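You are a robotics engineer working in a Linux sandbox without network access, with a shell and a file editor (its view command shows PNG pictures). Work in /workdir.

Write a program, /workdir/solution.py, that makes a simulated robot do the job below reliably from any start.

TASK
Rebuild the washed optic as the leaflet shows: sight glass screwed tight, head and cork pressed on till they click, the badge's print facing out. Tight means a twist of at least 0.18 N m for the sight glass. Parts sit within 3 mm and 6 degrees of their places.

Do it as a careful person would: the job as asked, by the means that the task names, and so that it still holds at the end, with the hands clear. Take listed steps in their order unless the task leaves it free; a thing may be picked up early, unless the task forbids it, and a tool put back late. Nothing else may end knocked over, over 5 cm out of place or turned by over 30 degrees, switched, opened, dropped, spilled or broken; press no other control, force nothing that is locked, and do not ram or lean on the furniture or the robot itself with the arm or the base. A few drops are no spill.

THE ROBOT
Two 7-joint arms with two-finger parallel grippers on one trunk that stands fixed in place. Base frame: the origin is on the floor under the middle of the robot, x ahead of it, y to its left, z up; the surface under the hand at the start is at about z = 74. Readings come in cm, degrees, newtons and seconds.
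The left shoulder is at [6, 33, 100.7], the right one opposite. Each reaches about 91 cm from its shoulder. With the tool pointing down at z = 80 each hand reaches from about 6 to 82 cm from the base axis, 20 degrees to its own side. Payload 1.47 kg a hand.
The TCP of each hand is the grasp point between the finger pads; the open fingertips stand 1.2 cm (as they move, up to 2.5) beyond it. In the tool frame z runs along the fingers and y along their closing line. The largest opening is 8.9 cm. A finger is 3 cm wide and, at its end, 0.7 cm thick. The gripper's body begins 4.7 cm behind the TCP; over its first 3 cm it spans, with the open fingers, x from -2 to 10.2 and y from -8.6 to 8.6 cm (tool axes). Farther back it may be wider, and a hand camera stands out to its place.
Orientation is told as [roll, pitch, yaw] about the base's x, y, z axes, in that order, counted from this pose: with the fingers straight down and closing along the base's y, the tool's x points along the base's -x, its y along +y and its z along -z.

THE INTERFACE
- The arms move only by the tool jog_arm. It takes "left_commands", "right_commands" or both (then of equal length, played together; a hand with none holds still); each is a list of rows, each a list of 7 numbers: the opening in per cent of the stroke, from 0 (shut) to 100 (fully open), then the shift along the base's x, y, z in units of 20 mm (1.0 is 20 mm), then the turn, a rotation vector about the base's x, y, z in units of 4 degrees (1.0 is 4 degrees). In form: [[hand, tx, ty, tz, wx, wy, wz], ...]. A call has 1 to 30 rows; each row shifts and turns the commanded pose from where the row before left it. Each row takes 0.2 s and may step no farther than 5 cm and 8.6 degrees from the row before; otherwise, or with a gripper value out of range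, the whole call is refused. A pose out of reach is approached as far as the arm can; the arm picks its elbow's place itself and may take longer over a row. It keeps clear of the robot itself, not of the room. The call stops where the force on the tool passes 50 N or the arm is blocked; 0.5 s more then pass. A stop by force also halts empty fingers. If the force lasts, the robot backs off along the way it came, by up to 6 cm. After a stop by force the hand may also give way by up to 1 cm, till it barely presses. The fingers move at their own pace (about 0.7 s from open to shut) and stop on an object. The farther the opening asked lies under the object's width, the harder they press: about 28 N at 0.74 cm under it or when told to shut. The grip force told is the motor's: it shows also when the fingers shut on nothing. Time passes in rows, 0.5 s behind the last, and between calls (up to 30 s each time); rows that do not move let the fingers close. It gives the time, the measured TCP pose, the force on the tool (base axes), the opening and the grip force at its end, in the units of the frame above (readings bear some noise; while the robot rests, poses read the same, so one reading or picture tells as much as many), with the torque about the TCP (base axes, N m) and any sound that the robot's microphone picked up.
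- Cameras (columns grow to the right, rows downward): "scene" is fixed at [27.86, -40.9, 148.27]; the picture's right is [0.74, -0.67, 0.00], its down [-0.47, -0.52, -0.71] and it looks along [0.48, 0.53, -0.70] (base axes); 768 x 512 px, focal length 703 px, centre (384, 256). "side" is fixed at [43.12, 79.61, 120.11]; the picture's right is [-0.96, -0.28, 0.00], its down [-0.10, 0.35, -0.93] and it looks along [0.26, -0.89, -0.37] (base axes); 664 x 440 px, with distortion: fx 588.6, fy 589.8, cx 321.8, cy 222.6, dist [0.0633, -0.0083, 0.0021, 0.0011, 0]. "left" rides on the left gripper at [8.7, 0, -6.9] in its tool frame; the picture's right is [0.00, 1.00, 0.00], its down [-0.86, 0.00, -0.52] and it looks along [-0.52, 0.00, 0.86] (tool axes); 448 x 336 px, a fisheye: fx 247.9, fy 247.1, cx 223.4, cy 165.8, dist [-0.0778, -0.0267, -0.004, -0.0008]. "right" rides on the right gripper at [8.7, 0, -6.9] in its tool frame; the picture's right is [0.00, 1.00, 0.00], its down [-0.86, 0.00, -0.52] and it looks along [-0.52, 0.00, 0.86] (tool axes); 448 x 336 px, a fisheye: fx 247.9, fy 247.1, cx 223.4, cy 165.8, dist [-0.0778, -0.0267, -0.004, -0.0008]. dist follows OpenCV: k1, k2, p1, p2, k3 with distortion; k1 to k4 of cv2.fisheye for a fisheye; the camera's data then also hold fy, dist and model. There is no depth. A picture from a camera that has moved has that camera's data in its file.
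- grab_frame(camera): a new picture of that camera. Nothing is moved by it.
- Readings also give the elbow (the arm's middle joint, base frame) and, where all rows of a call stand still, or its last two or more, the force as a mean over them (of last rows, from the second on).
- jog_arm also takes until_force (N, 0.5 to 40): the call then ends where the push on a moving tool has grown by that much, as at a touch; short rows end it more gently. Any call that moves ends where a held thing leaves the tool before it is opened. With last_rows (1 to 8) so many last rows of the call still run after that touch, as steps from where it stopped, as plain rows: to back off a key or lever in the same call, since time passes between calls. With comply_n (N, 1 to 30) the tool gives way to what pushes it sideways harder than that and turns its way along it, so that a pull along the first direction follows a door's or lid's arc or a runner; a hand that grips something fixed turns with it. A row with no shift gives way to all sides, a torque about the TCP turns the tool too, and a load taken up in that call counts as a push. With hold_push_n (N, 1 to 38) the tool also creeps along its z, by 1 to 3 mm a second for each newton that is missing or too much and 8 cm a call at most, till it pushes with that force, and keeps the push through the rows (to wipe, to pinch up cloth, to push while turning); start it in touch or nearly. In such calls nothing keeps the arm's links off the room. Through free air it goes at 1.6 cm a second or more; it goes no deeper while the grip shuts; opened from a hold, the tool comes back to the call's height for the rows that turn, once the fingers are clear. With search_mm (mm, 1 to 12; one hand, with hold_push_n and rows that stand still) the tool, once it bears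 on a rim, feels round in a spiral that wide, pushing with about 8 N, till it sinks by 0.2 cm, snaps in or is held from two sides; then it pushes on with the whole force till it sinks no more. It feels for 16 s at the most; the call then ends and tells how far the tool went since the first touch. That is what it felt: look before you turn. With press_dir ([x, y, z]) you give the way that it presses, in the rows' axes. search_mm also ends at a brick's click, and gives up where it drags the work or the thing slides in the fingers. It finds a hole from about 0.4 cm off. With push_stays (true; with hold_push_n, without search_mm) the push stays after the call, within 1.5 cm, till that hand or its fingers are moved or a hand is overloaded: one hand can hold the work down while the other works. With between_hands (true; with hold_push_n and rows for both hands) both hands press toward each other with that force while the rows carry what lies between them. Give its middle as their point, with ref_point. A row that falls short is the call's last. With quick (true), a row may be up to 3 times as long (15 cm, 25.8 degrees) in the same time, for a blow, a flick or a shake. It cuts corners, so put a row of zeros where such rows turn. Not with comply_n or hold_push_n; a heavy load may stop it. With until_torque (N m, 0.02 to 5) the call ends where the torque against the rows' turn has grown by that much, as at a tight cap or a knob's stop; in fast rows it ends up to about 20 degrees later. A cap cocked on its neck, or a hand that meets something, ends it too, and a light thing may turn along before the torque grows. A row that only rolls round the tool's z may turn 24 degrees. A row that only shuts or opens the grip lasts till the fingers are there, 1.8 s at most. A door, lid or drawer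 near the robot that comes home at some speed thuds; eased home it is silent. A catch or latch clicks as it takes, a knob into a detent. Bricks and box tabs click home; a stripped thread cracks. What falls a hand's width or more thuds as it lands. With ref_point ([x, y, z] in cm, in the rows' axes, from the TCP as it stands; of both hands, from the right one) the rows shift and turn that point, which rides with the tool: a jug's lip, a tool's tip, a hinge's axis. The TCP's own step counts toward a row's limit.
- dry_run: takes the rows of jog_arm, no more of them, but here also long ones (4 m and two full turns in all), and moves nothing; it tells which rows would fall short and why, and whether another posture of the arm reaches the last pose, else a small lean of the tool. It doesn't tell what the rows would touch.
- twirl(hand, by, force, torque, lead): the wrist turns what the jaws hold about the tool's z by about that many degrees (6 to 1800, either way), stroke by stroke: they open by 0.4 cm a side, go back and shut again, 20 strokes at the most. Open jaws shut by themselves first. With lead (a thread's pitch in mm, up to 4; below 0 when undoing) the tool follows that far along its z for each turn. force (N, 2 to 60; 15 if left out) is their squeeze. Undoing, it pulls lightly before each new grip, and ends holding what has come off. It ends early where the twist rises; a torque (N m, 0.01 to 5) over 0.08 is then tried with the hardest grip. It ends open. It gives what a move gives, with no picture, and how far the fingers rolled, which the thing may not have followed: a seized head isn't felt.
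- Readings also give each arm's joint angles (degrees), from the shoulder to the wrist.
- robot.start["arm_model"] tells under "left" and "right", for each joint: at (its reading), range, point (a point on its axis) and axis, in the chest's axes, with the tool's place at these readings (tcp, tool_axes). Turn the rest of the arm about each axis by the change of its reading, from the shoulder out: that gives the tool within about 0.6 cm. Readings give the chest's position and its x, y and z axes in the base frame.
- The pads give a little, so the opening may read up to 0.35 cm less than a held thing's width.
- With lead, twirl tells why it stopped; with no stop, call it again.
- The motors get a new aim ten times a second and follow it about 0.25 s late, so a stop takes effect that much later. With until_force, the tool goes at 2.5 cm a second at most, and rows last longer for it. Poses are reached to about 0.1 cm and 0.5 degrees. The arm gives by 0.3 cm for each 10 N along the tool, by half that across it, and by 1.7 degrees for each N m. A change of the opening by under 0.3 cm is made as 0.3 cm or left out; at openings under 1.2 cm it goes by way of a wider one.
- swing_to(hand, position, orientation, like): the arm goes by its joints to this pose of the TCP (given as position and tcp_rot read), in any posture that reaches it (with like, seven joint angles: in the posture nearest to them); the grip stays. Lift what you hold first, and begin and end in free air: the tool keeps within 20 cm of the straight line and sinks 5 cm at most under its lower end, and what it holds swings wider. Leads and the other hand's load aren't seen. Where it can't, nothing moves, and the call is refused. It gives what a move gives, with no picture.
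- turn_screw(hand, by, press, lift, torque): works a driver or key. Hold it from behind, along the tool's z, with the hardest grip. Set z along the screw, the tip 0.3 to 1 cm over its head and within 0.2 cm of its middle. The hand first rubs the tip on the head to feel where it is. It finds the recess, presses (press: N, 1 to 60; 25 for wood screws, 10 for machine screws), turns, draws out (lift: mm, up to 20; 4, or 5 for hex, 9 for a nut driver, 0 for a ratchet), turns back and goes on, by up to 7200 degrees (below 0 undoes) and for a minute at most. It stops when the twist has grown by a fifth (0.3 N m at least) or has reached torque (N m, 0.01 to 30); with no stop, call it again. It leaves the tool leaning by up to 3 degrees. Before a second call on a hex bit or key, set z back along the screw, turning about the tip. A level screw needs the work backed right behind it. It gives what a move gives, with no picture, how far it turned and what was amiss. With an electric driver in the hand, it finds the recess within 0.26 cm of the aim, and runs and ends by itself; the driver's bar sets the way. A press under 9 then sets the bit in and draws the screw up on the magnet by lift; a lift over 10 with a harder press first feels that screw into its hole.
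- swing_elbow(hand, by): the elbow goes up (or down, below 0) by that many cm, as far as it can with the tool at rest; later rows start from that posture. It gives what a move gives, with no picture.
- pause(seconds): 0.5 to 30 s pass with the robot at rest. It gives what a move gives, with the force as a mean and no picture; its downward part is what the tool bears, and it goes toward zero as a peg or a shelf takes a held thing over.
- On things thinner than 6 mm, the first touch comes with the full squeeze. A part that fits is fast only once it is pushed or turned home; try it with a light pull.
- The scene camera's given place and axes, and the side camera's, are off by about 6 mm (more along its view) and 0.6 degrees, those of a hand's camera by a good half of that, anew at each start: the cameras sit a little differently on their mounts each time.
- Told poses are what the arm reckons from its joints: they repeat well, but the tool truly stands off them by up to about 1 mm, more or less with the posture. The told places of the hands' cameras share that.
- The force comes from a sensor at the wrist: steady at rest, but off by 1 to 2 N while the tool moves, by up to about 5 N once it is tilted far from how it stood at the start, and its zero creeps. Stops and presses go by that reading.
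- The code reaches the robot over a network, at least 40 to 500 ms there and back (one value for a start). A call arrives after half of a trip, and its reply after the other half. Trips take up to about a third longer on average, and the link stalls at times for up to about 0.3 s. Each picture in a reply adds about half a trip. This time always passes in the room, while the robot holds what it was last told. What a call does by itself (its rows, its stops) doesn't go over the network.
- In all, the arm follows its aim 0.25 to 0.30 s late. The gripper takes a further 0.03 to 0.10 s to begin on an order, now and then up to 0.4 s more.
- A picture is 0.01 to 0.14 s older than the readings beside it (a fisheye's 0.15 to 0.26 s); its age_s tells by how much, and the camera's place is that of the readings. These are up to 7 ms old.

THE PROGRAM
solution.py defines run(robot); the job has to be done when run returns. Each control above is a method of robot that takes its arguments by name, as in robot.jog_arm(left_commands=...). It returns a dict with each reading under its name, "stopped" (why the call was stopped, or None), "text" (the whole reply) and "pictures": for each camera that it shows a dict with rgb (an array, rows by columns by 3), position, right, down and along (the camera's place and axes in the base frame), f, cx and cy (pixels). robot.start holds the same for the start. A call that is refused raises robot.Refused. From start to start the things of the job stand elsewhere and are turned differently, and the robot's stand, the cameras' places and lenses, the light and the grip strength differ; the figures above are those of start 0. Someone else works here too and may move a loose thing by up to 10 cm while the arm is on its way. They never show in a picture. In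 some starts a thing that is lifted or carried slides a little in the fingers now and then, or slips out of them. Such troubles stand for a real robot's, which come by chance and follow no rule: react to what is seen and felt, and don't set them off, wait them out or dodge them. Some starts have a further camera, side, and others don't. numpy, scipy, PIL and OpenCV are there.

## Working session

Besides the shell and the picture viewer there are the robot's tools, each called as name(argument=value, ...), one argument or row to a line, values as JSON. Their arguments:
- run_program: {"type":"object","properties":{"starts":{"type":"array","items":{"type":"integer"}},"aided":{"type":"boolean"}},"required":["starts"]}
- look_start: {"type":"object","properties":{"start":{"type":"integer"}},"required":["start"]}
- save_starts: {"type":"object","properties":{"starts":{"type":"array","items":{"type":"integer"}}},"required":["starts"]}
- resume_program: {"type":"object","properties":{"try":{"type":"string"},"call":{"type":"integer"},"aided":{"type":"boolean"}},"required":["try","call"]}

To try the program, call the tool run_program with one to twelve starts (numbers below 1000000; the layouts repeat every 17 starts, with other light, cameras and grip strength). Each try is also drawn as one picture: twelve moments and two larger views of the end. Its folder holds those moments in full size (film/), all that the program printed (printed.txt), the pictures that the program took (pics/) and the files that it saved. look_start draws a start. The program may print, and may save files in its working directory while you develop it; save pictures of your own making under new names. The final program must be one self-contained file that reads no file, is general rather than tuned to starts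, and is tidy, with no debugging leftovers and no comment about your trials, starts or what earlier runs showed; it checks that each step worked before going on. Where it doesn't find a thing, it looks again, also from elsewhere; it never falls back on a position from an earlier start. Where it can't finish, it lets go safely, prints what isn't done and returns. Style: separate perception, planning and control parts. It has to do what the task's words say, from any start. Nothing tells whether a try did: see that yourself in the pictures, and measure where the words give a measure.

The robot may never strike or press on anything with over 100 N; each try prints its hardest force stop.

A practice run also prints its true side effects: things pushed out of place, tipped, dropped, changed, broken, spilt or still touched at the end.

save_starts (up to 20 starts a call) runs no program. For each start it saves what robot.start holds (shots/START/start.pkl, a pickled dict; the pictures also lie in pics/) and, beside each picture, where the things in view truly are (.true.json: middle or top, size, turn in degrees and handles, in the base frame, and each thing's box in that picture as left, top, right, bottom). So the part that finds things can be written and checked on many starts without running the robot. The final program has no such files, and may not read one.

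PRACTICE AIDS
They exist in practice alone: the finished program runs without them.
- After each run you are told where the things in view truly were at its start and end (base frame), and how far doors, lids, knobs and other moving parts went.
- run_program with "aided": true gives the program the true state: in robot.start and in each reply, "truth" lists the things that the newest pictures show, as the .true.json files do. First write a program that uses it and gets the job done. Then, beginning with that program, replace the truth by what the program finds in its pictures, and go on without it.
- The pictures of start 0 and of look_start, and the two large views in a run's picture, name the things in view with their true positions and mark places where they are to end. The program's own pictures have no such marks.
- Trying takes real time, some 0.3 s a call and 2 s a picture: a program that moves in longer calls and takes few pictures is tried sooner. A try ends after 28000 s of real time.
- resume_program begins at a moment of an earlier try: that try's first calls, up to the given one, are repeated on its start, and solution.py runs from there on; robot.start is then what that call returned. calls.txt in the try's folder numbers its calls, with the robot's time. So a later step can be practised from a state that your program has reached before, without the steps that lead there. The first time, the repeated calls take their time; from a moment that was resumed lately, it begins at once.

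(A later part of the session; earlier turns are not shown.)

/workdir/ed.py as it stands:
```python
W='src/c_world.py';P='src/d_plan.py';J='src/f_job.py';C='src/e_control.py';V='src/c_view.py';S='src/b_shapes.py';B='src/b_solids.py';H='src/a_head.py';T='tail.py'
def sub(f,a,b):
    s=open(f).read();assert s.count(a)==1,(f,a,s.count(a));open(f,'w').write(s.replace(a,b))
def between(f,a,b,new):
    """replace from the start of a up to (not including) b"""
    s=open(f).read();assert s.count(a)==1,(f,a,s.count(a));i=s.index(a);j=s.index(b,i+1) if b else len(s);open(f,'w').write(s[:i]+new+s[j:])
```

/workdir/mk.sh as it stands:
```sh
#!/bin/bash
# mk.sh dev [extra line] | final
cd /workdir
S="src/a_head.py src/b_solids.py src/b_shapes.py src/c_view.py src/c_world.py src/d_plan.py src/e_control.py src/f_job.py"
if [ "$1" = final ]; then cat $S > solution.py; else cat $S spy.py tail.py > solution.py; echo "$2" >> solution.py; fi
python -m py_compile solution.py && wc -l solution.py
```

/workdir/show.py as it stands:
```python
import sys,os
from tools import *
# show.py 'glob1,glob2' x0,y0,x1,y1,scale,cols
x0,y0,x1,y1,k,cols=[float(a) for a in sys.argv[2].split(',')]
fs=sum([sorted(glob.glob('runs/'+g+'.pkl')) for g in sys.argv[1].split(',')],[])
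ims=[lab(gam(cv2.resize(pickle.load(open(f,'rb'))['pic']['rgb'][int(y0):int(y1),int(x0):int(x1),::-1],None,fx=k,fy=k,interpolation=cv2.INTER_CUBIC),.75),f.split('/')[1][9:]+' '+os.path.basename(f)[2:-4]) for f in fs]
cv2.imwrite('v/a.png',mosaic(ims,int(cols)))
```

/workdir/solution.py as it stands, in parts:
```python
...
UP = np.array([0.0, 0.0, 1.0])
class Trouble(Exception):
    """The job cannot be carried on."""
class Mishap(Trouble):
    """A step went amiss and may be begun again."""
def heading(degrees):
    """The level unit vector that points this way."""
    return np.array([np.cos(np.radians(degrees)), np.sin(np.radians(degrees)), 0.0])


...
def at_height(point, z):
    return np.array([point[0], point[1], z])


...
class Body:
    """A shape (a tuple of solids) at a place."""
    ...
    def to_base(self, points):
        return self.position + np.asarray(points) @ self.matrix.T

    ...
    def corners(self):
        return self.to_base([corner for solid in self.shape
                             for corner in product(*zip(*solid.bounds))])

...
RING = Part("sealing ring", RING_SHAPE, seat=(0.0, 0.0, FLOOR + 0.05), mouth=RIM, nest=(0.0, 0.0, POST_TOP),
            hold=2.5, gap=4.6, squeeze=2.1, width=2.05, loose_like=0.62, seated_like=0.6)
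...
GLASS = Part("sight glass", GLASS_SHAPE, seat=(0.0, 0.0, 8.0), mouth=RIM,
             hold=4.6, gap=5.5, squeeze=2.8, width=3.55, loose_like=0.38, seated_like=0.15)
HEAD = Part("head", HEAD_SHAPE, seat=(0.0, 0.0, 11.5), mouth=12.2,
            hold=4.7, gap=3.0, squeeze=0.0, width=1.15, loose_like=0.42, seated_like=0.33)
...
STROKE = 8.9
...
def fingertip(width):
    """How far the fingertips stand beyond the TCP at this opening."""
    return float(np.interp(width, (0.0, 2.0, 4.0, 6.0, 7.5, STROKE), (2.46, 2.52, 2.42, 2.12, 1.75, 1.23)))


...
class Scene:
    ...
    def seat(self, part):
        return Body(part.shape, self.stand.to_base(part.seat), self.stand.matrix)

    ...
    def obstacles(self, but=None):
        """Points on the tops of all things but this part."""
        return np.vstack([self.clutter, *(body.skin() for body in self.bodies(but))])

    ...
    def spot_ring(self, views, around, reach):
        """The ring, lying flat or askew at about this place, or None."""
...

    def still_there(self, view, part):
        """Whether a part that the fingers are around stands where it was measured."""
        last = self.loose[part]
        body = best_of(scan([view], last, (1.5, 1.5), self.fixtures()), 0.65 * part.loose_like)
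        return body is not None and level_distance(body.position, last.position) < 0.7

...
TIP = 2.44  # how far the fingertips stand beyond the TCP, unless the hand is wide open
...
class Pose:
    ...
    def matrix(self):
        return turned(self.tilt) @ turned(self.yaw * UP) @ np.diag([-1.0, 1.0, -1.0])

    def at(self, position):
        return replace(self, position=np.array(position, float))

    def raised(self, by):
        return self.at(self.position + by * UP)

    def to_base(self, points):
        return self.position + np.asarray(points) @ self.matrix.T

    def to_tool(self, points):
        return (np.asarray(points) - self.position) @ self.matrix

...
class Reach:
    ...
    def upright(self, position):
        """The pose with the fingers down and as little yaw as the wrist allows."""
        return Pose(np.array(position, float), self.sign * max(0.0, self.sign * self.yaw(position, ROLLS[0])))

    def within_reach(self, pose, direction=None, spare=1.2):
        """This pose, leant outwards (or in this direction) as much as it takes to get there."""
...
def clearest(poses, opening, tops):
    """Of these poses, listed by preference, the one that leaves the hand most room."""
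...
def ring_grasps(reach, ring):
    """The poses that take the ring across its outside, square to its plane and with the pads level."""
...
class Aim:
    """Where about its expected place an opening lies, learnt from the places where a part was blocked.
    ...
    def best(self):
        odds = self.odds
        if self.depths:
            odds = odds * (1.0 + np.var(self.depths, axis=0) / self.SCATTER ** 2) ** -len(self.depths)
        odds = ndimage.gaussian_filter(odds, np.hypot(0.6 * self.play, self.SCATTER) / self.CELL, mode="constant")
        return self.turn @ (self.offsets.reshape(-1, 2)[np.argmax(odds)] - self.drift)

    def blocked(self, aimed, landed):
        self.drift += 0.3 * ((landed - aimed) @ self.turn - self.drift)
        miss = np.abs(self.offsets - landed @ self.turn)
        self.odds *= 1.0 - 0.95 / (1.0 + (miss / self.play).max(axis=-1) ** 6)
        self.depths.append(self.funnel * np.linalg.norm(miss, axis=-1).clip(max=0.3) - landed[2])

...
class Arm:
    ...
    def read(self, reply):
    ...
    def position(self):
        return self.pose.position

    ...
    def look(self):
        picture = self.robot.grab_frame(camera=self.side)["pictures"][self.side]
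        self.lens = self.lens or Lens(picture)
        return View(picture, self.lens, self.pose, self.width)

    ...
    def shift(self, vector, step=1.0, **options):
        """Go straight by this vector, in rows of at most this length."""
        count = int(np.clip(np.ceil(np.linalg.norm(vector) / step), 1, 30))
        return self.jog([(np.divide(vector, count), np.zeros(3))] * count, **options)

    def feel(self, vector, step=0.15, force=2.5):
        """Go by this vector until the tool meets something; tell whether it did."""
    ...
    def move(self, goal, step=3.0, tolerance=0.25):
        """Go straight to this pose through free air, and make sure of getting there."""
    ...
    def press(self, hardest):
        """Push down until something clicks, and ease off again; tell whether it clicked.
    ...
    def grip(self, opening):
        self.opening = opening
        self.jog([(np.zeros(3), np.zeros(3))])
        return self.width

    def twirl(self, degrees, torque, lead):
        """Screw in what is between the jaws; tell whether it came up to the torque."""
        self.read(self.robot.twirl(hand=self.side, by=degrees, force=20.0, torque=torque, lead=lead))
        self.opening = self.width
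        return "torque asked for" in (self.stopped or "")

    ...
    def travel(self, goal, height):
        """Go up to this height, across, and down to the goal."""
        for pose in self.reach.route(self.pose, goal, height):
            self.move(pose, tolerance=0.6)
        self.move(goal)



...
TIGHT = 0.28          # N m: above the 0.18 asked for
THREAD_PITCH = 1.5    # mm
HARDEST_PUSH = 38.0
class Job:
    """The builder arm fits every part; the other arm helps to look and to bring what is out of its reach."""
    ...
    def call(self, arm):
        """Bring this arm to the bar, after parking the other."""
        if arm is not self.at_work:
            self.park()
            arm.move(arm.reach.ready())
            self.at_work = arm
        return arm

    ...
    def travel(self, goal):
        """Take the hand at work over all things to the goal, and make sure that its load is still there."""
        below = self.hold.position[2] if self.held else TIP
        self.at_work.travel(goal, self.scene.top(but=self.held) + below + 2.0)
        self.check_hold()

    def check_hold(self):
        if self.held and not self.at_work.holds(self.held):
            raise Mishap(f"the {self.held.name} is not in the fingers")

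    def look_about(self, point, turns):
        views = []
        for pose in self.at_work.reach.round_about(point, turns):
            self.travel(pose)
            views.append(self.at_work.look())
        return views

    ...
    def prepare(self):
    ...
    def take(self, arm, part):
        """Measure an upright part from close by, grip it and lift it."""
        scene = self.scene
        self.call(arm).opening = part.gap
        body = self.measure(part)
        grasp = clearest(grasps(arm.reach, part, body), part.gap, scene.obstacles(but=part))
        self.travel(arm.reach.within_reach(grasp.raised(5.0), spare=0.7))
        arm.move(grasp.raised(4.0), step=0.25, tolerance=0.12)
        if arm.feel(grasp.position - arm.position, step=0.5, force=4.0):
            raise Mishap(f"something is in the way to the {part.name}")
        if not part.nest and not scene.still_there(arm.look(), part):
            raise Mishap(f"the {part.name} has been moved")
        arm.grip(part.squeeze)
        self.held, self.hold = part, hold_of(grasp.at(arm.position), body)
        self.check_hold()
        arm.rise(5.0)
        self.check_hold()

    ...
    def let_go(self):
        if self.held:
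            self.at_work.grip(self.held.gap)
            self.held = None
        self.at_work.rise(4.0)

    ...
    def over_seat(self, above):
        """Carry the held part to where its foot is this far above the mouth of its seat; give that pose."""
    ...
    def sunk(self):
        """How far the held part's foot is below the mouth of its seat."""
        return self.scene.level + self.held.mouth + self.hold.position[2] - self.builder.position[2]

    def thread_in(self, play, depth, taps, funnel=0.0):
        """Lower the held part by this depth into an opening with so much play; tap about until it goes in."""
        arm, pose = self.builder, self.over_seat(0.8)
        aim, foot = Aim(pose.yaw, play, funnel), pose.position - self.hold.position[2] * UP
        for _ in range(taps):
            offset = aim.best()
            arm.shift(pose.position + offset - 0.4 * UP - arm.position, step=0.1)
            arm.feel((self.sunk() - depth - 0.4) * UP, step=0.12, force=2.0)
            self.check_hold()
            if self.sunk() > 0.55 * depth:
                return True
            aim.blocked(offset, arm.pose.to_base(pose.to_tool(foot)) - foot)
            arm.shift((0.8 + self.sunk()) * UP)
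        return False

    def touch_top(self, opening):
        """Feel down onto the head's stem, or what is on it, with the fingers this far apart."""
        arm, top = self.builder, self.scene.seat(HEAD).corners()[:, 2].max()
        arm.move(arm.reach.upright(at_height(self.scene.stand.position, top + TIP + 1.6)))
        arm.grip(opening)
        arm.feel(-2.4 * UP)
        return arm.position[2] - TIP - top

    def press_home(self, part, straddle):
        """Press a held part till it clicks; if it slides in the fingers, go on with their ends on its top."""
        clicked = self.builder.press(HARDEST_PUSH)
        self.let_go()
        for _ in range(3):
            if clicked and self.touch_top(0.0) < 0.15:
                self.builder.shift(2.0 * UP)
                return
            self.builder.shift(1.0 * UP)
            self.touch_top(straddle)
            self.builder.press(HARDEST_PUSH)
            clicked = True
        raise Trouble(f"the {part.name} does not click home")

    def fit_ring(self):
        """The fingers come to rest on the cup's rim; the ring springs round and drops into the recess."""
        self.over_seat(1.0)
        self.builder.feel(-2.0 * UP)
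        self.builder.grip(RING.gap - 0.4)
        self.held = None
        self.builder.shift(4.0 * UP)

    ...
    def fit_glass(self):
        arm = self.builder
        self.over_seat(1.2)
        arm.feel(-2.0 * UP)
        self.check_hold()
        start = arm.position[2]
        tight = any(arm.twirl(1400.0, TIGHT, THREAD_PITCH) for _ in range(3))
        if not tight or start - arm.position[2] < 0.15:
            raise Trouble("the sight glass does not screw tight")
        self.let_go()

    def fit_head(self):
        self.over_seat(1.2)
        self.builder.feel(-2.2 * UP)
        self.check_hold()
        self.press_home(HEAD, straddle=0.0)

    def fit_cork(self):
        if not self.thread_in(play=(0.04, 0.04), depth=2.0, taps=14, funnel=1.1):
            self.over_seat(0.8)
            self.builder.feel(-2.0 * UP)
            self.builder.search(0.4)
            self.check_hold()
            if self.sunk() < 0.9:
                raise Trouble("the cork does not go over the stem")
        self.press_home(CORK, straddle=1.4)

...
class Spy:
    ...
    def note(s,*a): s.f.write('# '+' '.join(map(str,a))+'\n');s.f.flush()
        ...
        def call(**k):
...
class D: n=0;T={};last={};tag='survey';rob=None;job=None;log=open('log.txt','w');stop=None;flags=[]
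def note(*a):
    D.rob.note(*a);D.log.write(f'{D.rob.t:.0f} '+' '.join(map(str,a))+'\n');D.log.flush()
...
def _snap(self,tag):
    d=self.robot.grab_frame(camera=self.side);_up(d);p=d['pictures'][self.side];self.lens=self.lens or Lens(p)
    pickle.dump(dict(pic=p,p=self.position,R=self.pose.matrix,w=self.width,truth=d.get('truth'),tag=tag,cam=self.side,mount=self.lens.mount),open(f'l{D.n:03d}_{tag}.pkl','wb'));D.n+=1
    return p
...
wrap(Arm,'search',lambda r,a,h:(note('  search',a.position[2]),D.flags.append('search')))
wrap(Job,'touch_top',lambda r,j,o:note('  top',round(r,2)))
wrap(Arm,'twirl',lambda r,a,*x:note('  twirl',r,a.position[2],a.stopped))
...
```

View /workdir/v/a.png

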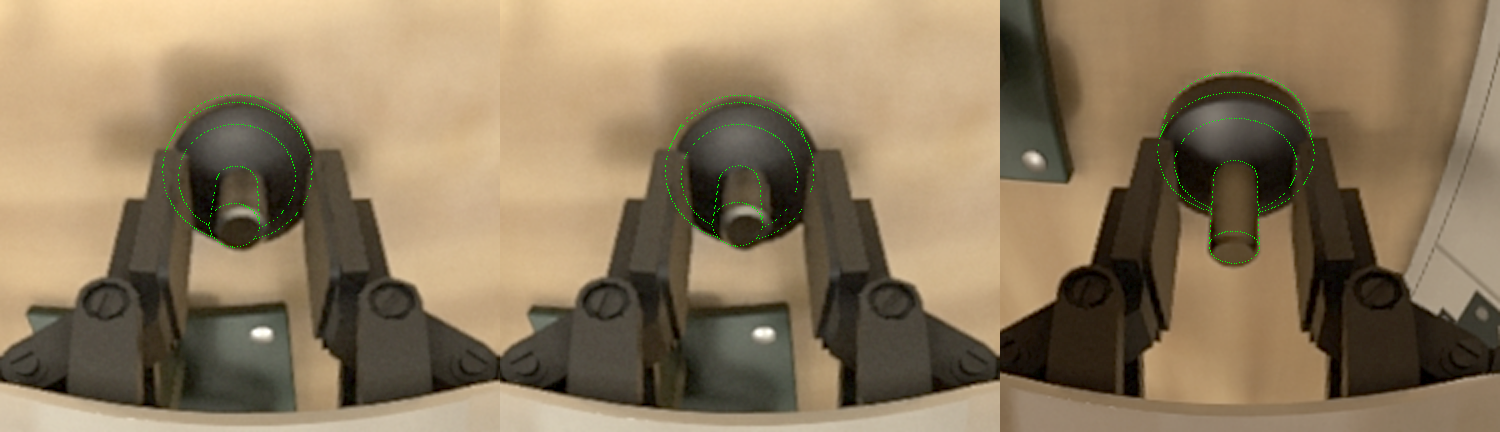

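```bash
cd /workdir && python - <<'E'
from ed import *
between(W,'''
    def still_there''',None,'')
sub(J,'''        if not part.nest and not scene.still_there(arm.look(), part):
            raise Mishap(f"the {part.name} has been moved")
''','')
between(J,'    def thread_in','    def fit_ring','''    def thread_in(self, play, depth, taps, funnel=0.0):
        """Lower the held part by this depth into an opening with so much play; tap about until it goes in."""
        arm, pose = self.builder, self.over_seat(1.2)
        aim, foot = Aim(pose.yaw, play, funnel), pose.position - self.hold.position[2] * UP
        for _ in range(taps):
            offset = aim.best()
            arm.shift(at_height(pose.position + offset - arm.position, -0.4), step=0.1)
            arm.feel((self.sunk() - depth - 0.4) * UP, step=0.12, force=2.0)
            self.check_hold()
            if self.sunk() > 0.55 * depth:
                return True
            aim.blocked(offset, arm.pose.to_base(pose.to_tool(foot)) - foot)
            self.hold = self.hold.raised(max(0.0, -self.sunk()))  # it may have slid down in the fingers
            arm.shift((0.8 + self.sunk()) * UP)
        return False

    def touch_top(self, part, opening):
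        """Feel down onto a part on the stand with the fingers this far apart; give how proud it stands."""
        arm, top = self.builder, self.scene.seat(part).corners()[:, 2].max()
        arm.move(arm.reach.upright(at_height(self.scene.stand.position, top + TIP + 1.8)))
        arm.grip(opening)
        arm.feel(-2.6 * UP)
        return arm.position[2] - fingertip(opening) - top

    def press_home(self, part, straddle):
        """Press a held part till it clicks; if it slides in the fingers, go on with their ends on its top."""
        clicked = self.builder.press(HARDEST_PUSH)
        self.let_go()
        for _ in range(3):
            if clicked and self.touch_top(HEAD, 0.0) < 0.15:
                self.builder.shift(2.0 * UP)
                return
            self.builder.shift(1.0 * UP)
            self.touch_top(part, straddle)
            self.builder.press(HARDEST_PUSH)
            clicked = True
        raise Trouble(f"the {part.name} does not click home")

''')
between(J,'        start = arm.position[2]','    def fit_head','''        tight = any(arm.twirl(1400.0, TIGHT, THREAD_PITCH) for _ in range(4))
        self.let_go()
        if not tight or self.touch_top(GLASS, 2.9) > 0.25:
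            raise Trouble("the sight glass does not screw home")
        arm.shift(2.0 * UP)

''')
sub(J,'depth=2.0, taps=14','depth=0.85, taps=14')
sub(J,'''            self.over_seat(0.8)
''','')
sub(T,"lambda r,j,o:note('  top',round(r,2))","lambda r,j,p,o:note('  top',p.name[-5:],round(r,2))")
E
cat > x_ring.py <<'E'
def take_ring2(self,deep,first,final):
    scene, arm = self.scene, self.call(self.builder)
    arm.opening = STROKE
    around = scene.loose[RING].position
    views = self.look_about(around + 11.0 * UP, (0.0, 90.0))
    t=D.T['sealing ring'];around=np.array(t['centre'])-.25*UP
    ring = scene.spot_ring(views, around, 3.0)
    if ring is None:raise Mishap('not seen')
    scene.loose[RING] = ring
    gs=ring_grasps(arm.reach, ring);off=ring.position-scene.tray.position
    if ring.lean<5 and np.hypot(*off[:2])>.15: gs=[g for g in gs if abs(g.matrix[:2,1]@off[:2])<.15+.15*np.hypot(*off[:2])] or gs
    grasp = clearest(gs, RING.gap, scene.obstacles(but=RING))
    back = -grasp.matrix[:, 2];grasp=grasp.at(grasp.position-deep*back)
    arm.opening = RING.gap
    self.travel(arm.reach.within_reach(grasp.at(grasp.position + 4.0 * back), spare=0.7))
    arm.move(grasp.at(grasp.position + 1.2 * back), tolerance=0.12)
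    st=arm.feel(grasp.position - arm.position)
    if st: arm.shift(0.2 * back)
    o=[f'off {off} lean {ring.lean:.0f}',f'short {(arm.position-grasp.position)@back:.2f}']
    rec=lambda:o.append(f'{arm.width:.2f}/{arm.grip_force:.1f}')
    arm.grip(first);rec()
    arm.shift(1.2 * back,step=.15);rec()
    arm.grip(final);rec()
    arm.shift(3.0 * back);rec()
    return o,rec
def build(self):
    self.prepare();scene,arm=self.scene,self.builder;rng=np.random.default_rng(int(abs(arm.position[0])*1000))
    for k in range(12):
        var=VARS[k%len(VARS)]
        try:o,rec=take_ring2(self,*var)
        except Mishap as m:note('RR',m);_t=D.T['sealing ring'];scene.loose[RING]=Body(RING.shape,np.array(_t['centre']));continue
        def tr():
            _snap(arm,'ring_x');t=D.last.get('sealing ring');o.append(t and f"{arm.pose.to_tool(t['centre'])} t{t['tilt']}");return t
        self.travel(arm.reach.upright(scene.stand.position+12.5*UP));rec();tr()
        a=rng.uniform(0,360);tgt=scene.tray.position+heading(a)*rng.choice([0,.5,1.,1.4])+(3+2.5+.7)*UP
        self.travel(arm.reach.upright(tgt));rec()
        arm.grip(4.4);arm.shift(4*UP)
        note('RR',var,*o);_snap(arm,'ring_y');t=D.T['sealing ring'];scene.loose[RING]=Body(RING.shape,np.array(t['centre']))
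Job.build=build
VARS=[(.25,3.2,2.6),(.25,3.2,3.2),(0.,3.2,2.6),(.25,3.2,2.1)]
E
./mk.sh dev; cat x_ring.py >> solution.py
```

```text
1590 solution.py
```

run_program(
  starts=[26,19],
  aided=true,
)

```text
start 26: the program ran to its end; ended at 557 s after 388 calls; force stops 0; side effects: none; picture: runs/025_start26/film.png
truly, at the start (base frame, cm): sealing ring middle [64.9, 15.9, 77.1], turned 90.0 degrees; valve spindle middle [69.5, 10.0, 78.3], turned 90.0 degrees; coil spring middle [63.7, 10.0, 77.7], turned 90.0 degrees; measure badge middle [69.5, 15.6, 76.2], turned -90.0 degrees; sight glass middle [69.6, -15.4, 76.1], turned 99.0 degrees; optic head middle [72.6, -22.2, 76.2], turned -75.0 degrees; cork sleeve middle [53.1, -18.2, 75.2], turned -71.0 degrees; thumb nut middle [62.0, 45.0, 91.2], turned -90.0 degrees; tasting glass middle [58.0, -30.5, 77.5], turned 90.0 degrees; top cover middle [62.0, 50.0, 90.5], turned -90.0 degrees; steel barrel middle [62.0, 50.0, 83.7], turned -90.0 degrees; tasting glass middle [66.8, -30.5, 77.5], turned 90.0 degrees; piston middle [62.0, 50.0, 87.6], turned -90.0 degrees; thumb nut middle [62.0, 55.0, 91.2], turned -90.0 degrees; valve cage middle [62.0, 50.0, 78.7], turned -90.0 degrees
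truly, at the end (base frame, cm): sealing ring middle [66.0, 17.0, 76.9], turned 102.0 degrees; valve spindle middle [69.5, 10.0, 78.3], turned 90.0 degrees; coil spring middle [63.7, 10.0, 77.7], turned 90.0 degrees; measure badge middle [69.5, 15.6, 76.2], turned -90.0 degrees; sight glass middle [69.6, -15.4, 76.1], turned 99.0 degrees; optic head middle [72.6, -22.2, 76.2], turned -75.0 degrees; cork sleeve middle [53.1, -18.2, 75.2], turned -71.0 degrees; thumb nut middle [62.0, 55.0, 91.2], turned -90.0 degrees; top cover middle [62.0, 50.0, 90.5], turned -90.0 degrees; thumb nut middle [62.0, 45.0, 91.2], turned -90.0 degrees; steel barrel middle [62.0, 50.0, 83.7], turned -90.0 degrees; piston middle [62.0, 50.0, 87.6], turned -90.0 degrees
557s taps {} ['The optic is rebuilt.']

start 19: the program ran to its end; ended at 587 s after 388 calls; force stops 0; side effects: none; picture: runs/025_start19/film.png
truly, at the start (base frame, cm): sealing ring middle [59.3, 20.7, 77.2], turned 83.0 degrees; valve spindle middle [64.5, 15.0, 78.3], turned 90.0 degrees; coil spring middle [58.7, 15.0, 77.7], turned 90.0 degrees; measure badge middle [64.5, 20.6, 76.2], turned -90.0 degrees; sight glass middle [47.0, -1.8, 76.1], turned -75.0 degrees; optic head middle [59.3, -10.9, 76.2], turned -157.0 degrees; cork sleeve middle [58.6, -5.2, 75.2], turned 92.0 degrees; thumb nut middle [57.0, 50.0, 91.2], turned -90.0 degrees; top cover middle [57.0, 55.0, 90.5], turned -90.0 degrees; tasting glass middle [53.0, -25.5, 77.5], turned 90.0 degrees; steel barrel middle [57.0, 55.0, 83.7], turned -90.0 degrees; thumb nut middle [57.0, 60.0, 91.2], turned -90.0 degrees; tasting glass middle [61.8, -25.5, 77.5], turned 90.0 degrees; piston middle [57.0, 55.0, 87.6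], turned -90.0 degrees; valve cage middle [57.0, 55.0, 78.7], turned -90.0 degrees; tasting glass middle [70.6, -25.5, 77.5], turned 90.0 degrees
truly, at the end (base frame, cm): sealing ring middle [61.0, 19.9, 76.9], turned 82.0 degrees; valve spindle middle [64.5, 15.0, 78.3], turned 90.0 degrees; coil spring middle [58.7, 15.0, 77.7], turned 90.0 degrees; measure badge middle [64.5, 20.6, 76.2], turned -90.0 degrees; sight glass middle [47.0, -1.8, 76.1], turned -75.0 degrees; optic head middle [59.3, -10.9, 76.2], turned -157.0 degrees; cork sleeve middle [58.6, -5.2, 75.2], turned 92.0 degrees; thumb nut middle [57.0, 50.0, 91.2], turned -90.0 degrees; thumb nut middle [57.0, 60.0, 91.2], turned -90.0 degrees; top cover middle [57.0, 55.0, 90.5], turned -90.0 degrees; steel barrel middle [57.0, 55.0, 83.7], turned -90.0 degrees; piston middle [57.0, 55.0, 87.6], turned -90.0 degrees; valve cage middle [57.0, 55.0, 78.7], turned -90.0 degrees; flight board middle [56.0, -50.0, 75.1], turned -90.0 degrees
587s taps {} ['The optic is rebuilt.']
```

```bash
cd /workdir && grep -h "RR\|PRINT" runs/025_start*/log.txt | cut -d' ' -f3- | sed 's/  */ /g'
```

```text
(0.25, 3.2, 2.6) off [ 0.57 -0.03 2.86] lean 8 short -0.12 3.24/0.6 3.19/0.0 2.59/0.1 2.59/0.0 2.59/0.1 [-3.19 17.59 9.36] t24 2.59/0.0
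(0.25, 3.2, 3.2) off [ 0.97 -0.25 2.87] lean 23 short 0.01 3.53/10.6 3.07/0.0 3.07/0.0 3.07/0.1 3.07/0.1 [-3.36 17.45 9.57] t21 3.07/0.2
(0.0, 3.2, 2.6) off [ 1.41 -0.4 2.8 ] lean 20 short 0.03 3.29/0.8 3.19/0.0 2.59/0.1 2.59/0.0 2.59/0.0 [-3.74 17.36 9.53] t20 2.59/0.0
(0.25, 3.2, 2.1) off [ 1.76 -0.63 2.63] lean 18 short 0.11 3.24/1.8 3.19/0.1 2.09/0.1 2.09/0.0 2.09/0.1 [-4.04 17.05 9.56] t18 2.09/0.0
(0.25, 3.2, 2.6) off [ 1.84 -0.71 2.7 ] lean 18 short 0.25 3.29/1.3 3.19/0.0 2.59/0.2 2.59/0.0 2.59/0.1 [-4.35 17. 9.7 ] t17 2.59/0.1
(0.25, 3.2, 3.2) off [ 2. -0.75 2.66] lean 17 short 0.33 3.29/1.4 3.19/0.1 3.19/0.0 3.19/0.1 3.19/0.1 [-4.32 17.04 9.71] t17 3.19/0.0
(0.0, 3.2, 2.6) off [ 1.98 -0.73 2.7 ] lean 17 short 0.06 3.29/0.5 3.24/0.0 2.57/0.0 2.57/0.1 2.57/0.0 [-4.25 17.05 9.56] t17 2.57/0.0
(0.25, 3.2, 2.1) off [ 1.95 -0.77 2.61] lean 17 short 0.11 3.05/1.3 3.17/0.1 2.04/0.0 2.04/0.0 2.04/0.1 [-4.23 16.93 9.59] t17 2.04/0.0
(0.25, 3.2, 2.6) off [ 2.09 -0.86 2.66] lean 16 short 0.25 3.24/1.4 3.17/0.1 2.57/0.0 2.57/0.0 2.57/0.0 [-4.46 16.89 9.57] t16 2.57/0.1
(0.25, 3.2, 3.2) off [ 2.15 -0.81 2.61] lean 17 short 0.32 3.29/1.5 3.19/0.1 3.19/0.1 3.19/0.0 3.19/0.1 [-4.56 16.77 9.52] t16 3.19/0.0
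(0.0, 3.2, 2.6) off [ 2.18 -0.93 2.61] lean 16 short 0.01 3.00/1.4 3.12/0.0 2.64/0.0 2.64/0.0 2.64/0.1 [-4.63 16.75 9.65] t16 2.64/0.1
(0.25, 3.2, 2.1) off [ 2.19 -0.91 2.58] lean 17 short 0.35 3.24/1.6 3.19/0.0 2.09/0.1 2.09/0.1 2.09/0.1 [-4.52 16.79 9.79] t16 2.09/0.1
The optic is rebuilt.
(0.25, 3.2, 2.6) off [1.12 0.17 2.76] lean 22 short 0.28 3.60/10.8 3.16/0.6 2.64/0.7 2.64/0.1 2.64/0.1 [-3.35 18.51 9.36] t21 2.64/0.0
(0.25, 3.2, 3.2) off [1.08 0.71 2.72] lean 20 short 0.08 3.28/1.5 3.19/0.1 3.19/0.1 3.19/0.1 3.19/0.1 [-3.43 18.55 9.51] t22 3.19/0.1
(0.0, 3.2, 2.6) off [1. 0.57 2.79] lean 22 short -0.00 3.48/8.2 3.16/0.0 2.55/0.1 2.55/0.0 2.55/0.0 [-3.54 18.45 9.29] t22 2.55/0.1
(0.25, 3.2, 2.1) off [1.03 0.65 2.79] lean 22 short 0.14 3.25/1.5 3.16/0.1 2.09/0.1 2.09/0.2 2.09/0.0 [-3.59 18.7 9.56] t20 2.09/0.1
(0.25, 3.2, 2.6) off [1.56 0.96 2.74] lean 18 short 0.10 3.25/1.5 3.19/0.0 2.61/0.1 2.61/0.1 2.61/0.1 [-4.04 18.73 9.42] t18 2.61/0.1
(0.25, 3.2, 3.2) off [1.72 1.06 2.65] lean 18 short 0.27 3.28/1.4 3.19/0.1 3.19/0.1 3.19/0.0 3.19/0.0 [-4.26 19.04 9.58] t17 3.19/0.1
(0.0, 3.2, 2.6) off [1.94 1. 2.79] lean 17 short -0.04 3.25/0.3 3.19/0.1 2.61/0.0 2.61/0.0 2.61/0.1 [-4.22 18.69 9.86] t17 2.61/0.1
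(0.25, 3.2, 2.1) off [1.89 1.02 2.65] lean 17 short 0.25 3.25/0.8 3.19/0.1 2.09/0.1 2.09/0.0 2.09/0.1 [-4.46 18.87 9.76] t17 2.09/0.1
(0.25, 3.2, 2.6) off [1.97 1.05 2.76] lean 17 short -0.03 3.19/0.8 3.19/0.0 2.61/0.0 2.61/0.2 2.61/0.0 [-4.5 18.83 9.6 ] t16 2.61/0.1
(0.25, 3.2, 3.2) off [2.11 1.13 2.7 ] lean 17 short 0.05 3.07/1.2 3.31/0.0 3.31/0.0 3.31/0.0 3.31/0.1 [-4.49 18.83 9.69] t16 3.31/0.1
(0.0, 3.2, 2.6) off [2.15 1.11 2.67] lean 16 short -0.03 3.28/1.1 3.25/0.0 2.64/0.0 2.64/0.0 2.64/0.1 [-4.75 19.1 9.69] t16 2.64/0.0
(0.25, 3.2, 2.1) off [2.22 1.25 2.59] lean 15 short 0.23 3.28/1.0 3.19/0.0 2.09/0.1 2.09/0.0 2.09/0.1 [-4.57 18.95 9.6 ] t16 2.09/0.2
The optic is rebuilt.
```

```bash
cd /workdir && ls runs | tail -3 && python - <<'E'
s=open('x_ring.py').read()
s=s.replace("VARS=[(.25,3.2,2.6),(.25,3.2,3.2),(0.,3.2,2.6),(.25,3.2,2.1)]","VARS=[(.0,2.1,2.1),(.0,2.6,1.6),(0.,1.6,1.6),(0.,2.6,2.1)]")
s=s.replace("""    arm.shift(1.2 * back,step=.15);rec()
    arm.grip(final);rec()
    arm.shift(3.0 * back);rec()
""","""    arm.opening=final;arm.shift(0.3 * back,step=.1);rec()
    arm.shift(1.0 * back,step=.15);rec()
    arm.shift(3.0 * back);rec()
""")
open('x_ring.py','w').write(s)
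E
./mk.sh dev; cat x_ring.py >> solution.py; python show.py '025_start26/l01[3-4]*,025_start26/l02[5-6]*,025_start19/l02[5-6]*' 140,90,310,260,2.5,3
```

```text
024_start34
025_start19
025_start26
1590 solution.py
```

run_program(
  starts=[26,19],
  aided=true,
)

```text
start 26: the program ran to its end; ended at 219 s after 122 calls; force stops 0; side effects: none; picture: runs/026_start26/film.png
truly, at the start (base frame, cm): sealing ring middle [64.9, 15.9, 77.1], turned 90.0 degrees; valve spindle middle [69.5, 10.0, 78.3], turned 90.0 degrees; coil spring middle [63.7, 10.0, 77.7], turned 90.0 degrees; measure badge middle [69.5, 15.6, 76.2], turned -90.0 degrees; sight glass middle [69.6, -15.4, 76.1], turned 99.0 degrees; optic head middle [72.6, -22.2, 76.2], turned -75.0 degrees; cork sleeve middle [53.1, -18.2, 75.2], turned -71.0 degrees; thumb nut middle [62.0, 45.0, 91.2], turned -90.0 degrees; tasting glass middle [58.0, -30.5, 77.5], turned 90.0 degrees; top cover middle [62.0, 50.0, 90.5], turned -90.0 degrees; steel barrel middle [62.0, 50.0, 83.7], turned -90.0 degrees; tasting glass middle [66.8, -30.5, 77.5], turned 90.0 degrees; piston middle [62.0, 50.0, 87.6], turned -90.0 degrees; thumb nut middle [62.0, 55.0, 91.2], turned -90.0 degrees; valve cage middle [62.0, 50.0, 78.7], turned -90.0 degrees
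truly, at the end (base frame, cm): sealing ring middle [64.8, 15.4, 77.1], turned 83.0 degrees; valve spindle middle [69.5, 10.0, 78.3], turned 90.0 degrees; coil spring middle [63.7, 10.0, 77.7], turned 90.0 degrees; measure badge middle [69.5, 15.6, 76.2], turned -90.0 degrees; sight glass middle [69.6, -15.4, 76.1], turned 99.0 degrees; optic head middle [72.6, -22.2, 76.2], turned -75.0 degrees; cork sleeve middle [53.1, -18.2, 75.2], turned -71.0 degrees; thumb nut middle [62.0, 55.0, 91.2], turned -90.0 degrees; top cover middle [62.0, 50.0, 90.5], turned -90.0 degrees; thumb nut middle [62.0, 45.0, 91.2], turned -90.0 degrees; steel barrel middle [62.0, 50.0, 83.7], turned -90.0 degrees; piston middle [62.0, 50.0, 87.6], turned -90.0 degrees
219s taps {} ['Stopped: the left arm falls short of [66.  15.  80.3]. Not fitted: sealing ring, valve spindle, spring, sight glass, head, cork, badge.']

start 19: the program ran to its end; ended at 540 s after 356 calls; force stops 1, the hardest at 92 N; side effects: none; picture: runs/026_start19/film.png
truly, at the start (base frame, cm): sealing ring middle [59.3, 20.7, 77.2], turned 83.0 degrees; valve spindle middle [64.5, 15.0, 78.3], turned 90.0 degrees; coil spring middle [58.7, 15.0, 77.7], turned 90.0 degrees; measure badge middle [64.5, 20.6, 76.2], turned -90.0 degrees; sight glass middle [47.0, -1.8, 76.1], turned -75.0 degrees; optic head middle [59.3, -10.9, 76.2], turned -157.0 degrees; cork sleeve middle [58.6, -5.2, 75.2], turned 92.0 degrees; thumb nut middle [57.0, 50.0, 91.2], turned -90.0 degrees; top cover middle [57.0, 55.0, 90.5], turned -90.0 degrees; tasting glass middle [53.0, -25.5, 77.5], turned 90.0 degrees; steel barrel middle [57.0, 55.0, 83.7], turned -90.0 degrees; thumb nut middle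 [57.0, 60.0, 91.2], turned -90.0 degrees; tasting glass middle [61.8, -25.5, 77.5], turned 90.0 degrees; piston middle [57.0, 55.0, 87.6], turned -90.0 degrees; valve cage middle [57.0, 55.0, 78.7], turned -90.0 degrees; tasting glass middle [70.6, -25.5, 77.5], turned 90.0 degrees
truly, at the end (base frame, cm): sealing ring middle [58.4, 21.3, 77.2], turned 137.0 degrees; valve spindle middle [64.5, 15.0, 78.3], turned 90.0 degrees; coil spring middle [58.7, 15.0, 77.7], turned 90.0 degrees; measure badge middle [64.5, 20.6, 76.2], turned -90.0 degrees; sight glass middle [47.0, -1.8, 76.1], turned -75.0 degrees; optic head middle [59.3, -10.9, 76.2], turned -157.0 degrees; cork sleeve middle [58.6, -5.2, 75.2], turned 92.0 degrees; thumb nut middle [57.0, 50.0, 91.2], turned -90.0 degrees; thumb nut middle [57.0, 60.0, 91.2], turned -90.0 degrees; top cover middle [57.0, 55.0, 90.5], turned -90.0 degrees; steel barrel middle [57.0, 55.0, 83.7], turned -90.0 degrees; piston middle [57.0, 55.0, 87.6], turned -90.0 degrees; valve cage middle [57.0, 55.0, 78.7], turned -90.0 degrees; flight board middle [56.0, -50.0, 75.1], turned -90.0 degrees
540s taps {} ['The optic is rebuilt.']
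```

```bash
cd /workdir && r=$(ls runs | tail -1 | cut -c1-3); grep -h "RR\|PRINT" runs/${r}_start*/log.txt | cut -d' ' -f3- | sed 's/  */ /g'
```

```text
(0.0, 2.1, 2.1) off [ 0.56 -0.07 2.95] lean 9 short 0.06 2.23/3.8 2.23/3.6 2.23/3.2 2.23/2.6 2.23/3.2 [ 0.05 -0.01 2.38] t9 2.23/3.0
(0.0, 2.6, 1.6) off [-0.06 -0. 2.94] lean 0 short -0.05 2.64/2.7 1.87/9.5 1.87/9.9 1.87/9.8 1.87/9.7 [0.04 0.06 2.34] t0 1.87/9.4
(0.0, 1.6, 1.6) off [0.92 0.46 2.81] lean 24 short -0.01 3.60/27.8 1.87/10.2 1.87/9.1 1.87/10.0 1.87/9.4 [-0.03 0.01 2.1 ] t3 1.87/9.6
(0.0, 2.6, 2.1) off [0.85 0.79 2.72] lean 22 short -0.04 3.53/27.5 2.21/2.2 2.21/2.8 2.21/3.0 2.21/3.4 [-0.09 -0. 2.19] t4 2.21/3.1
(0.0, 2.1, 2.1) off [0.52 0.39 2.95] lean 2 short 0.01 2.21/4.1 2.21/3.0 2.21/3.5 2.21/3.2 2.21/3.1 [ 0.01 -0.03 2.4 ] t0 2.21/2.7
(0.0, 2.6, 1.6) off [1.23 0.57 2.61] lean 20 short -0.08 2.69/1.0 1.85/9.4 1.85/8.9 1.85/9.6 1.85/9.5 [0.11 0.04 2.2 ] t7 1.85/9.3
(0.0, 1.6, 1.6) off [-0. 0.04 2.92] lean 1 short -0.10 2.83/25.2 1.85/8.9 1.85/9.5 1.85/8.9 1.85/8.8 [-0.02 0.05 2.29] t0 1.85/9.0
(0.0, 2.6, 2.1) off [1.09 0.12 2.8 ] lean 22 short -0.11 3.48/27.8 2.11/4.2 2.11/3.0 2.11/3.7 2.11/3.6 [-0.19 -0.05 2.24] t2 2.11/4.2
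(0.0, 2.1, 2.1) off [ 0.31 -0.35 2.78] lean 3 short -0.02 3.05/24.4 3.00/24.4 1.92/0.1 2.21/0.1 2.21/0.1 [-2.73 17.38 9.39] t26 2.21/0.1
(0.0, 2.6, 1.6) off [ 0.45 -0.34 3.01] lean 28 short -0.11 3.60/24.0 1.92/8.2 1.92/8.3 1.92/8.1 1.92/8.5 [-0.16 0.05 2.32] t16 1.92/8.3
(0.0, 1.6, 1.6) off [0.73 1.02 2.76] lean 21 short -0.00 3.53/28.3 1.87/9.1 1.87/9.0 1.87/9.4 1.87/9.9 [-0.2 0.05 1.98] t5 1.87/9.7
(0.0, 2.6, 2.1) off [0.08 0.15 2.66] lean 5 short -0.01 3.07/16.7 3.07/27.6 3.07/27.6 2.09/0.4 2.09/0.0 [-2.09 18.28 9.33] t0 2.09/0.0
The optic is rebuilt.
(0.0, 2.1, 2.1) off [1.1 0.15 2.77] lean 23 short 0.07 3.57/27.6 2.09/3.8 2.09/3.9 2.09/3.9 2.09/3.7 [-0.13 -0.03 2.27] t2 2.09/4.1
(0.0, 2.6, 1.6) off [0.03 0.11 3.03] lean 1 short -0.02 2.64/0.6 1.83/8.3 1.83/7.9 1.83/7.9 1.83/8.1 [-0.08 -0.02 2.22] t0 1.83/7.7
Stopped: the left arm falls short of [66. 15. 80.3]. Not fitted: sealing ring, valve spindle, spring, sight glass, head, cork, badge.
```

View /workdir/v/a.png

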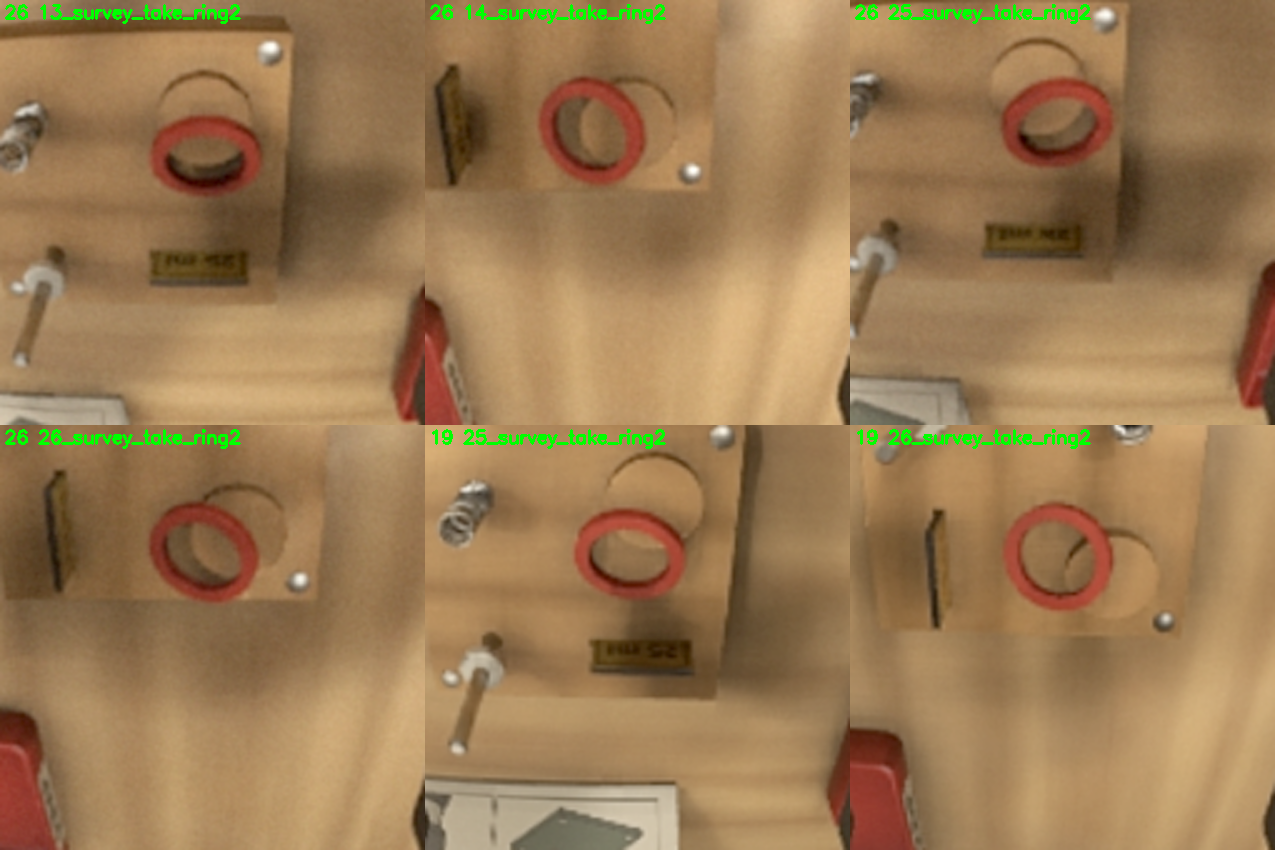

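```bash
cd /workdir && grep -B9 -A3 -i "force on\|passed\|backed\|overload" runs/026_start19/calls.log | cut -c1-250 | head -40; echo; tail -22 runs/026_start26/calls.log | head -14 | cut -c1-250
```

```text
331 508s l jog_ 13r g4.60 d[-0.25,0.08,0.3] t[-0.1,0.1,-90.4]  -> [58.75,21.0,88.47] [0.0,-0.3,1.7] F[-1.2,-0.7,-0.5] w4.61 g0.1 
332 509s l jog_ 2r g4.60 d[0.02,-0.07,-5.29] t[0.0,0.0,0.0]  -> [58.72,20.84,83.13] [-0.1,-0.1,1.9] F[-1.1,-0.8,-0.4] w4.61 g0.1 
333 510s l jog_ 1r g4.60 d[0.05,0.09,-2.75] t[0.0,0.0,0.0]  -> [58.83,20.94,80.52] [-0.1,-0.2,1.9] F[-1.0,-0.9,-0.5] w4.61 g0.1 
334 511s l jog_ 1r g4.60 d[-0.06,-0.01,-0.14] t[0.0,0.0,0.0]  -> [58.79,20.99,80.21] [0.0,-0.1,1.9] F[-1.1,-0.3,-0.6] w4.61 g0.1 
335 511s l jog_ 1r g4.60 d[-0.02,-0.06,0.17] t[0.0,0.0,0.0]  -> [58.74,20.92,80.45] [0.0,-0.2,1.9] F[-1.0,-0.3,-0.6] w4.61 g0.0 
336 514s l jog_ 9r g4.60 d[0.03,0.01,-1.27] t[0.0,0.0,0.0] {'until_force': 2.5} -> [58.76,20.93,79.17] [0.0,-0.1,1.9] F[-0.8,-0.6,-0.5] w4.61 g0.2 
337 516s l jog_ 1r g2.60 d[0.0,0.0,0.0] t[0.0,0.0,0.0]  -> [58.73,20.85,79.18] [-0.2,-0.3,1.8] F[1.6,-2.9,-0.5] w3.07 g16.7 
338 517s l jog_ 3r g2.10 d[0.0,0.0,0.3] t[0.0,0.0,0.0]  -> [58.72,20.85,79.19] [-0.2,-0.4,1.9] F[4.9,-4.4,-7.6] w3.07 g27.6 
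339 519s l jog_ 7r g2.10 d[0.0,0.0,1.0] t[0.0,0.0,0.0]  -> [58.72,20.85,79.21] [-0.3,-0.2,1.9] F[11.5,-6.7,-23.9] w3.07 g27.6 
340 520s l jog_ 3r g2.10 d[0.0,0.0,3.0] t[0.0,0.0,0.0]  -> [58.68,20.88,80.03] [0.1,-0.6,1.9] F[-0.9,-0.6,0.7] w2.09 g0.4 ['stops so far: 1,the hardest at 92 N','stopped in row 3 (left hand): the force on the tool passed its limit at 92 N (the readin
341 521s l jog_ 3r g2.10 d[0.0,0.0,8.43] t[0.0,0.0,0.0]  -> [58.59,20.89,87.75] [-0.2,-0.3,1.9] F[-1.1,-0.4,-0.5] w2.09 g0.0 ['stops so far: 1,the hardest at 92 N']
342 522s l jog_ 1r g2.10 d[0.09,-0.01,0.71] t[0.0,0.0,0.0]  -> [58.71,20.83,88.47] [-0.2,-0.3,1.8] F[-0.8,-0.5,-0.5] w2.09 g0.1 ['stops so far: 1,the hardest at 92 N']
343 524s l jog_ 6r g2.10 d[-2.21,-17.79,-0.01] t[0.2,0.3,-1.8]  -> [56.58,3.12,88.43] [0.0,-0.1,0.3] F[-0.5,-0.3,-0.4] w2.09 g0.1 ['stops so far: 1,the hardest at 92 N']

# RR (0.0, 2.6, 1.6) off [0.03 0.11 3.03] lean 1 short -0.02 2.64/0.6 1.83/8.3 1.83/7.9 1.83/7.9 1.83/8.1 [-0.08 -0.02  2.22] t0 1.83/7.7
104 189s l grab {'camera': 'left'} ->  
105 190s l jog_ 2r g8.90 d[0.17,0.05,3.83] t[0.0,0.0,0.0]  -> [64.83,15.44,88.12] [-0.2,0.0,0.0] F[0.0,0.0,-0.3] w8.87 g0.2 
106 190s l grab {'camera': 'left'} ->  
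107 191s l jog_ 1r g8.90 d[0.0,0.0,0.32] t[0.0,0.0,0.0]  -> [64.82,15.42,88.41] [-0.2,0.0,0.0] F[0.2,0.0,0.1] w8.87 g0.0 
108 194s l jog_ 13r g8.90 d[-0.02,-0.02,0.03] t[0.2,0.2,90.0]  -> [64.83,15.39,88.39] [-0.1,-0.1,90.1] F[0.1,-0.2,0.0] w8.87 g0.0 
109 195s l jog_ 1r g8.90 d[-0.03,0.01,-0.29] t[0.0,0.0,0.0]  -> [64.73,15.43,88.08] [-0.1,-0.1,89.9] F[0.0,-0.1,0.4] w8.87 g0.0 
110 195s l grab {'camera': 'left'} ->  
#   ring 3.0 [-0.02 -0.   -0.03] tilt 22 22.4 0.93
111 197s l jog_ 1r g4.60 d[0.0,0.0,0.36] t[0.0,0.0,0.0]  -> [64.76,15.42,88.48] [-0.1,-0.1,89.9] F[0.1,0.0,0.1] w4.64 g0.0 
112 200s l jog_ 11r g4.60 d[2.28,-0.79,-0.04] t[11.4,9.1,71.0]  -> [67.05,14.67,88.4] [-0.3,-12.8,161.4] F[0.1,0.0,0.2] w4.64 g0.0 
113 201s l jog_ 2r g4.60 d[-0.01,-0.04,-5.55] t[1.1,3.5,0.1]  -> [67.05,14.59,82.97] [-0.1,-16.0,161.3] F[0.1,-0.1,0.2] w4.64 g0.0 
114 202s l jog_ 1r g4.60 d[-1.03,0.39,-2.71] t[2.0,6.1,0.1]  -> [66.14,14.98,80.82] [-0.2,-21.1,161.5] F[0.4,0.0,0.4] w4.64 g0.1 
115 204s l jog_ 1r g4.60 d[-0.12,-0.0,-0.56] t[0.3,1.3,-0.0]  -> [65.81,15.1,80.3] [-0.2,-22.1,161.5] F[0.0,-0.1,-0.1] w4.64 g0.0 
```

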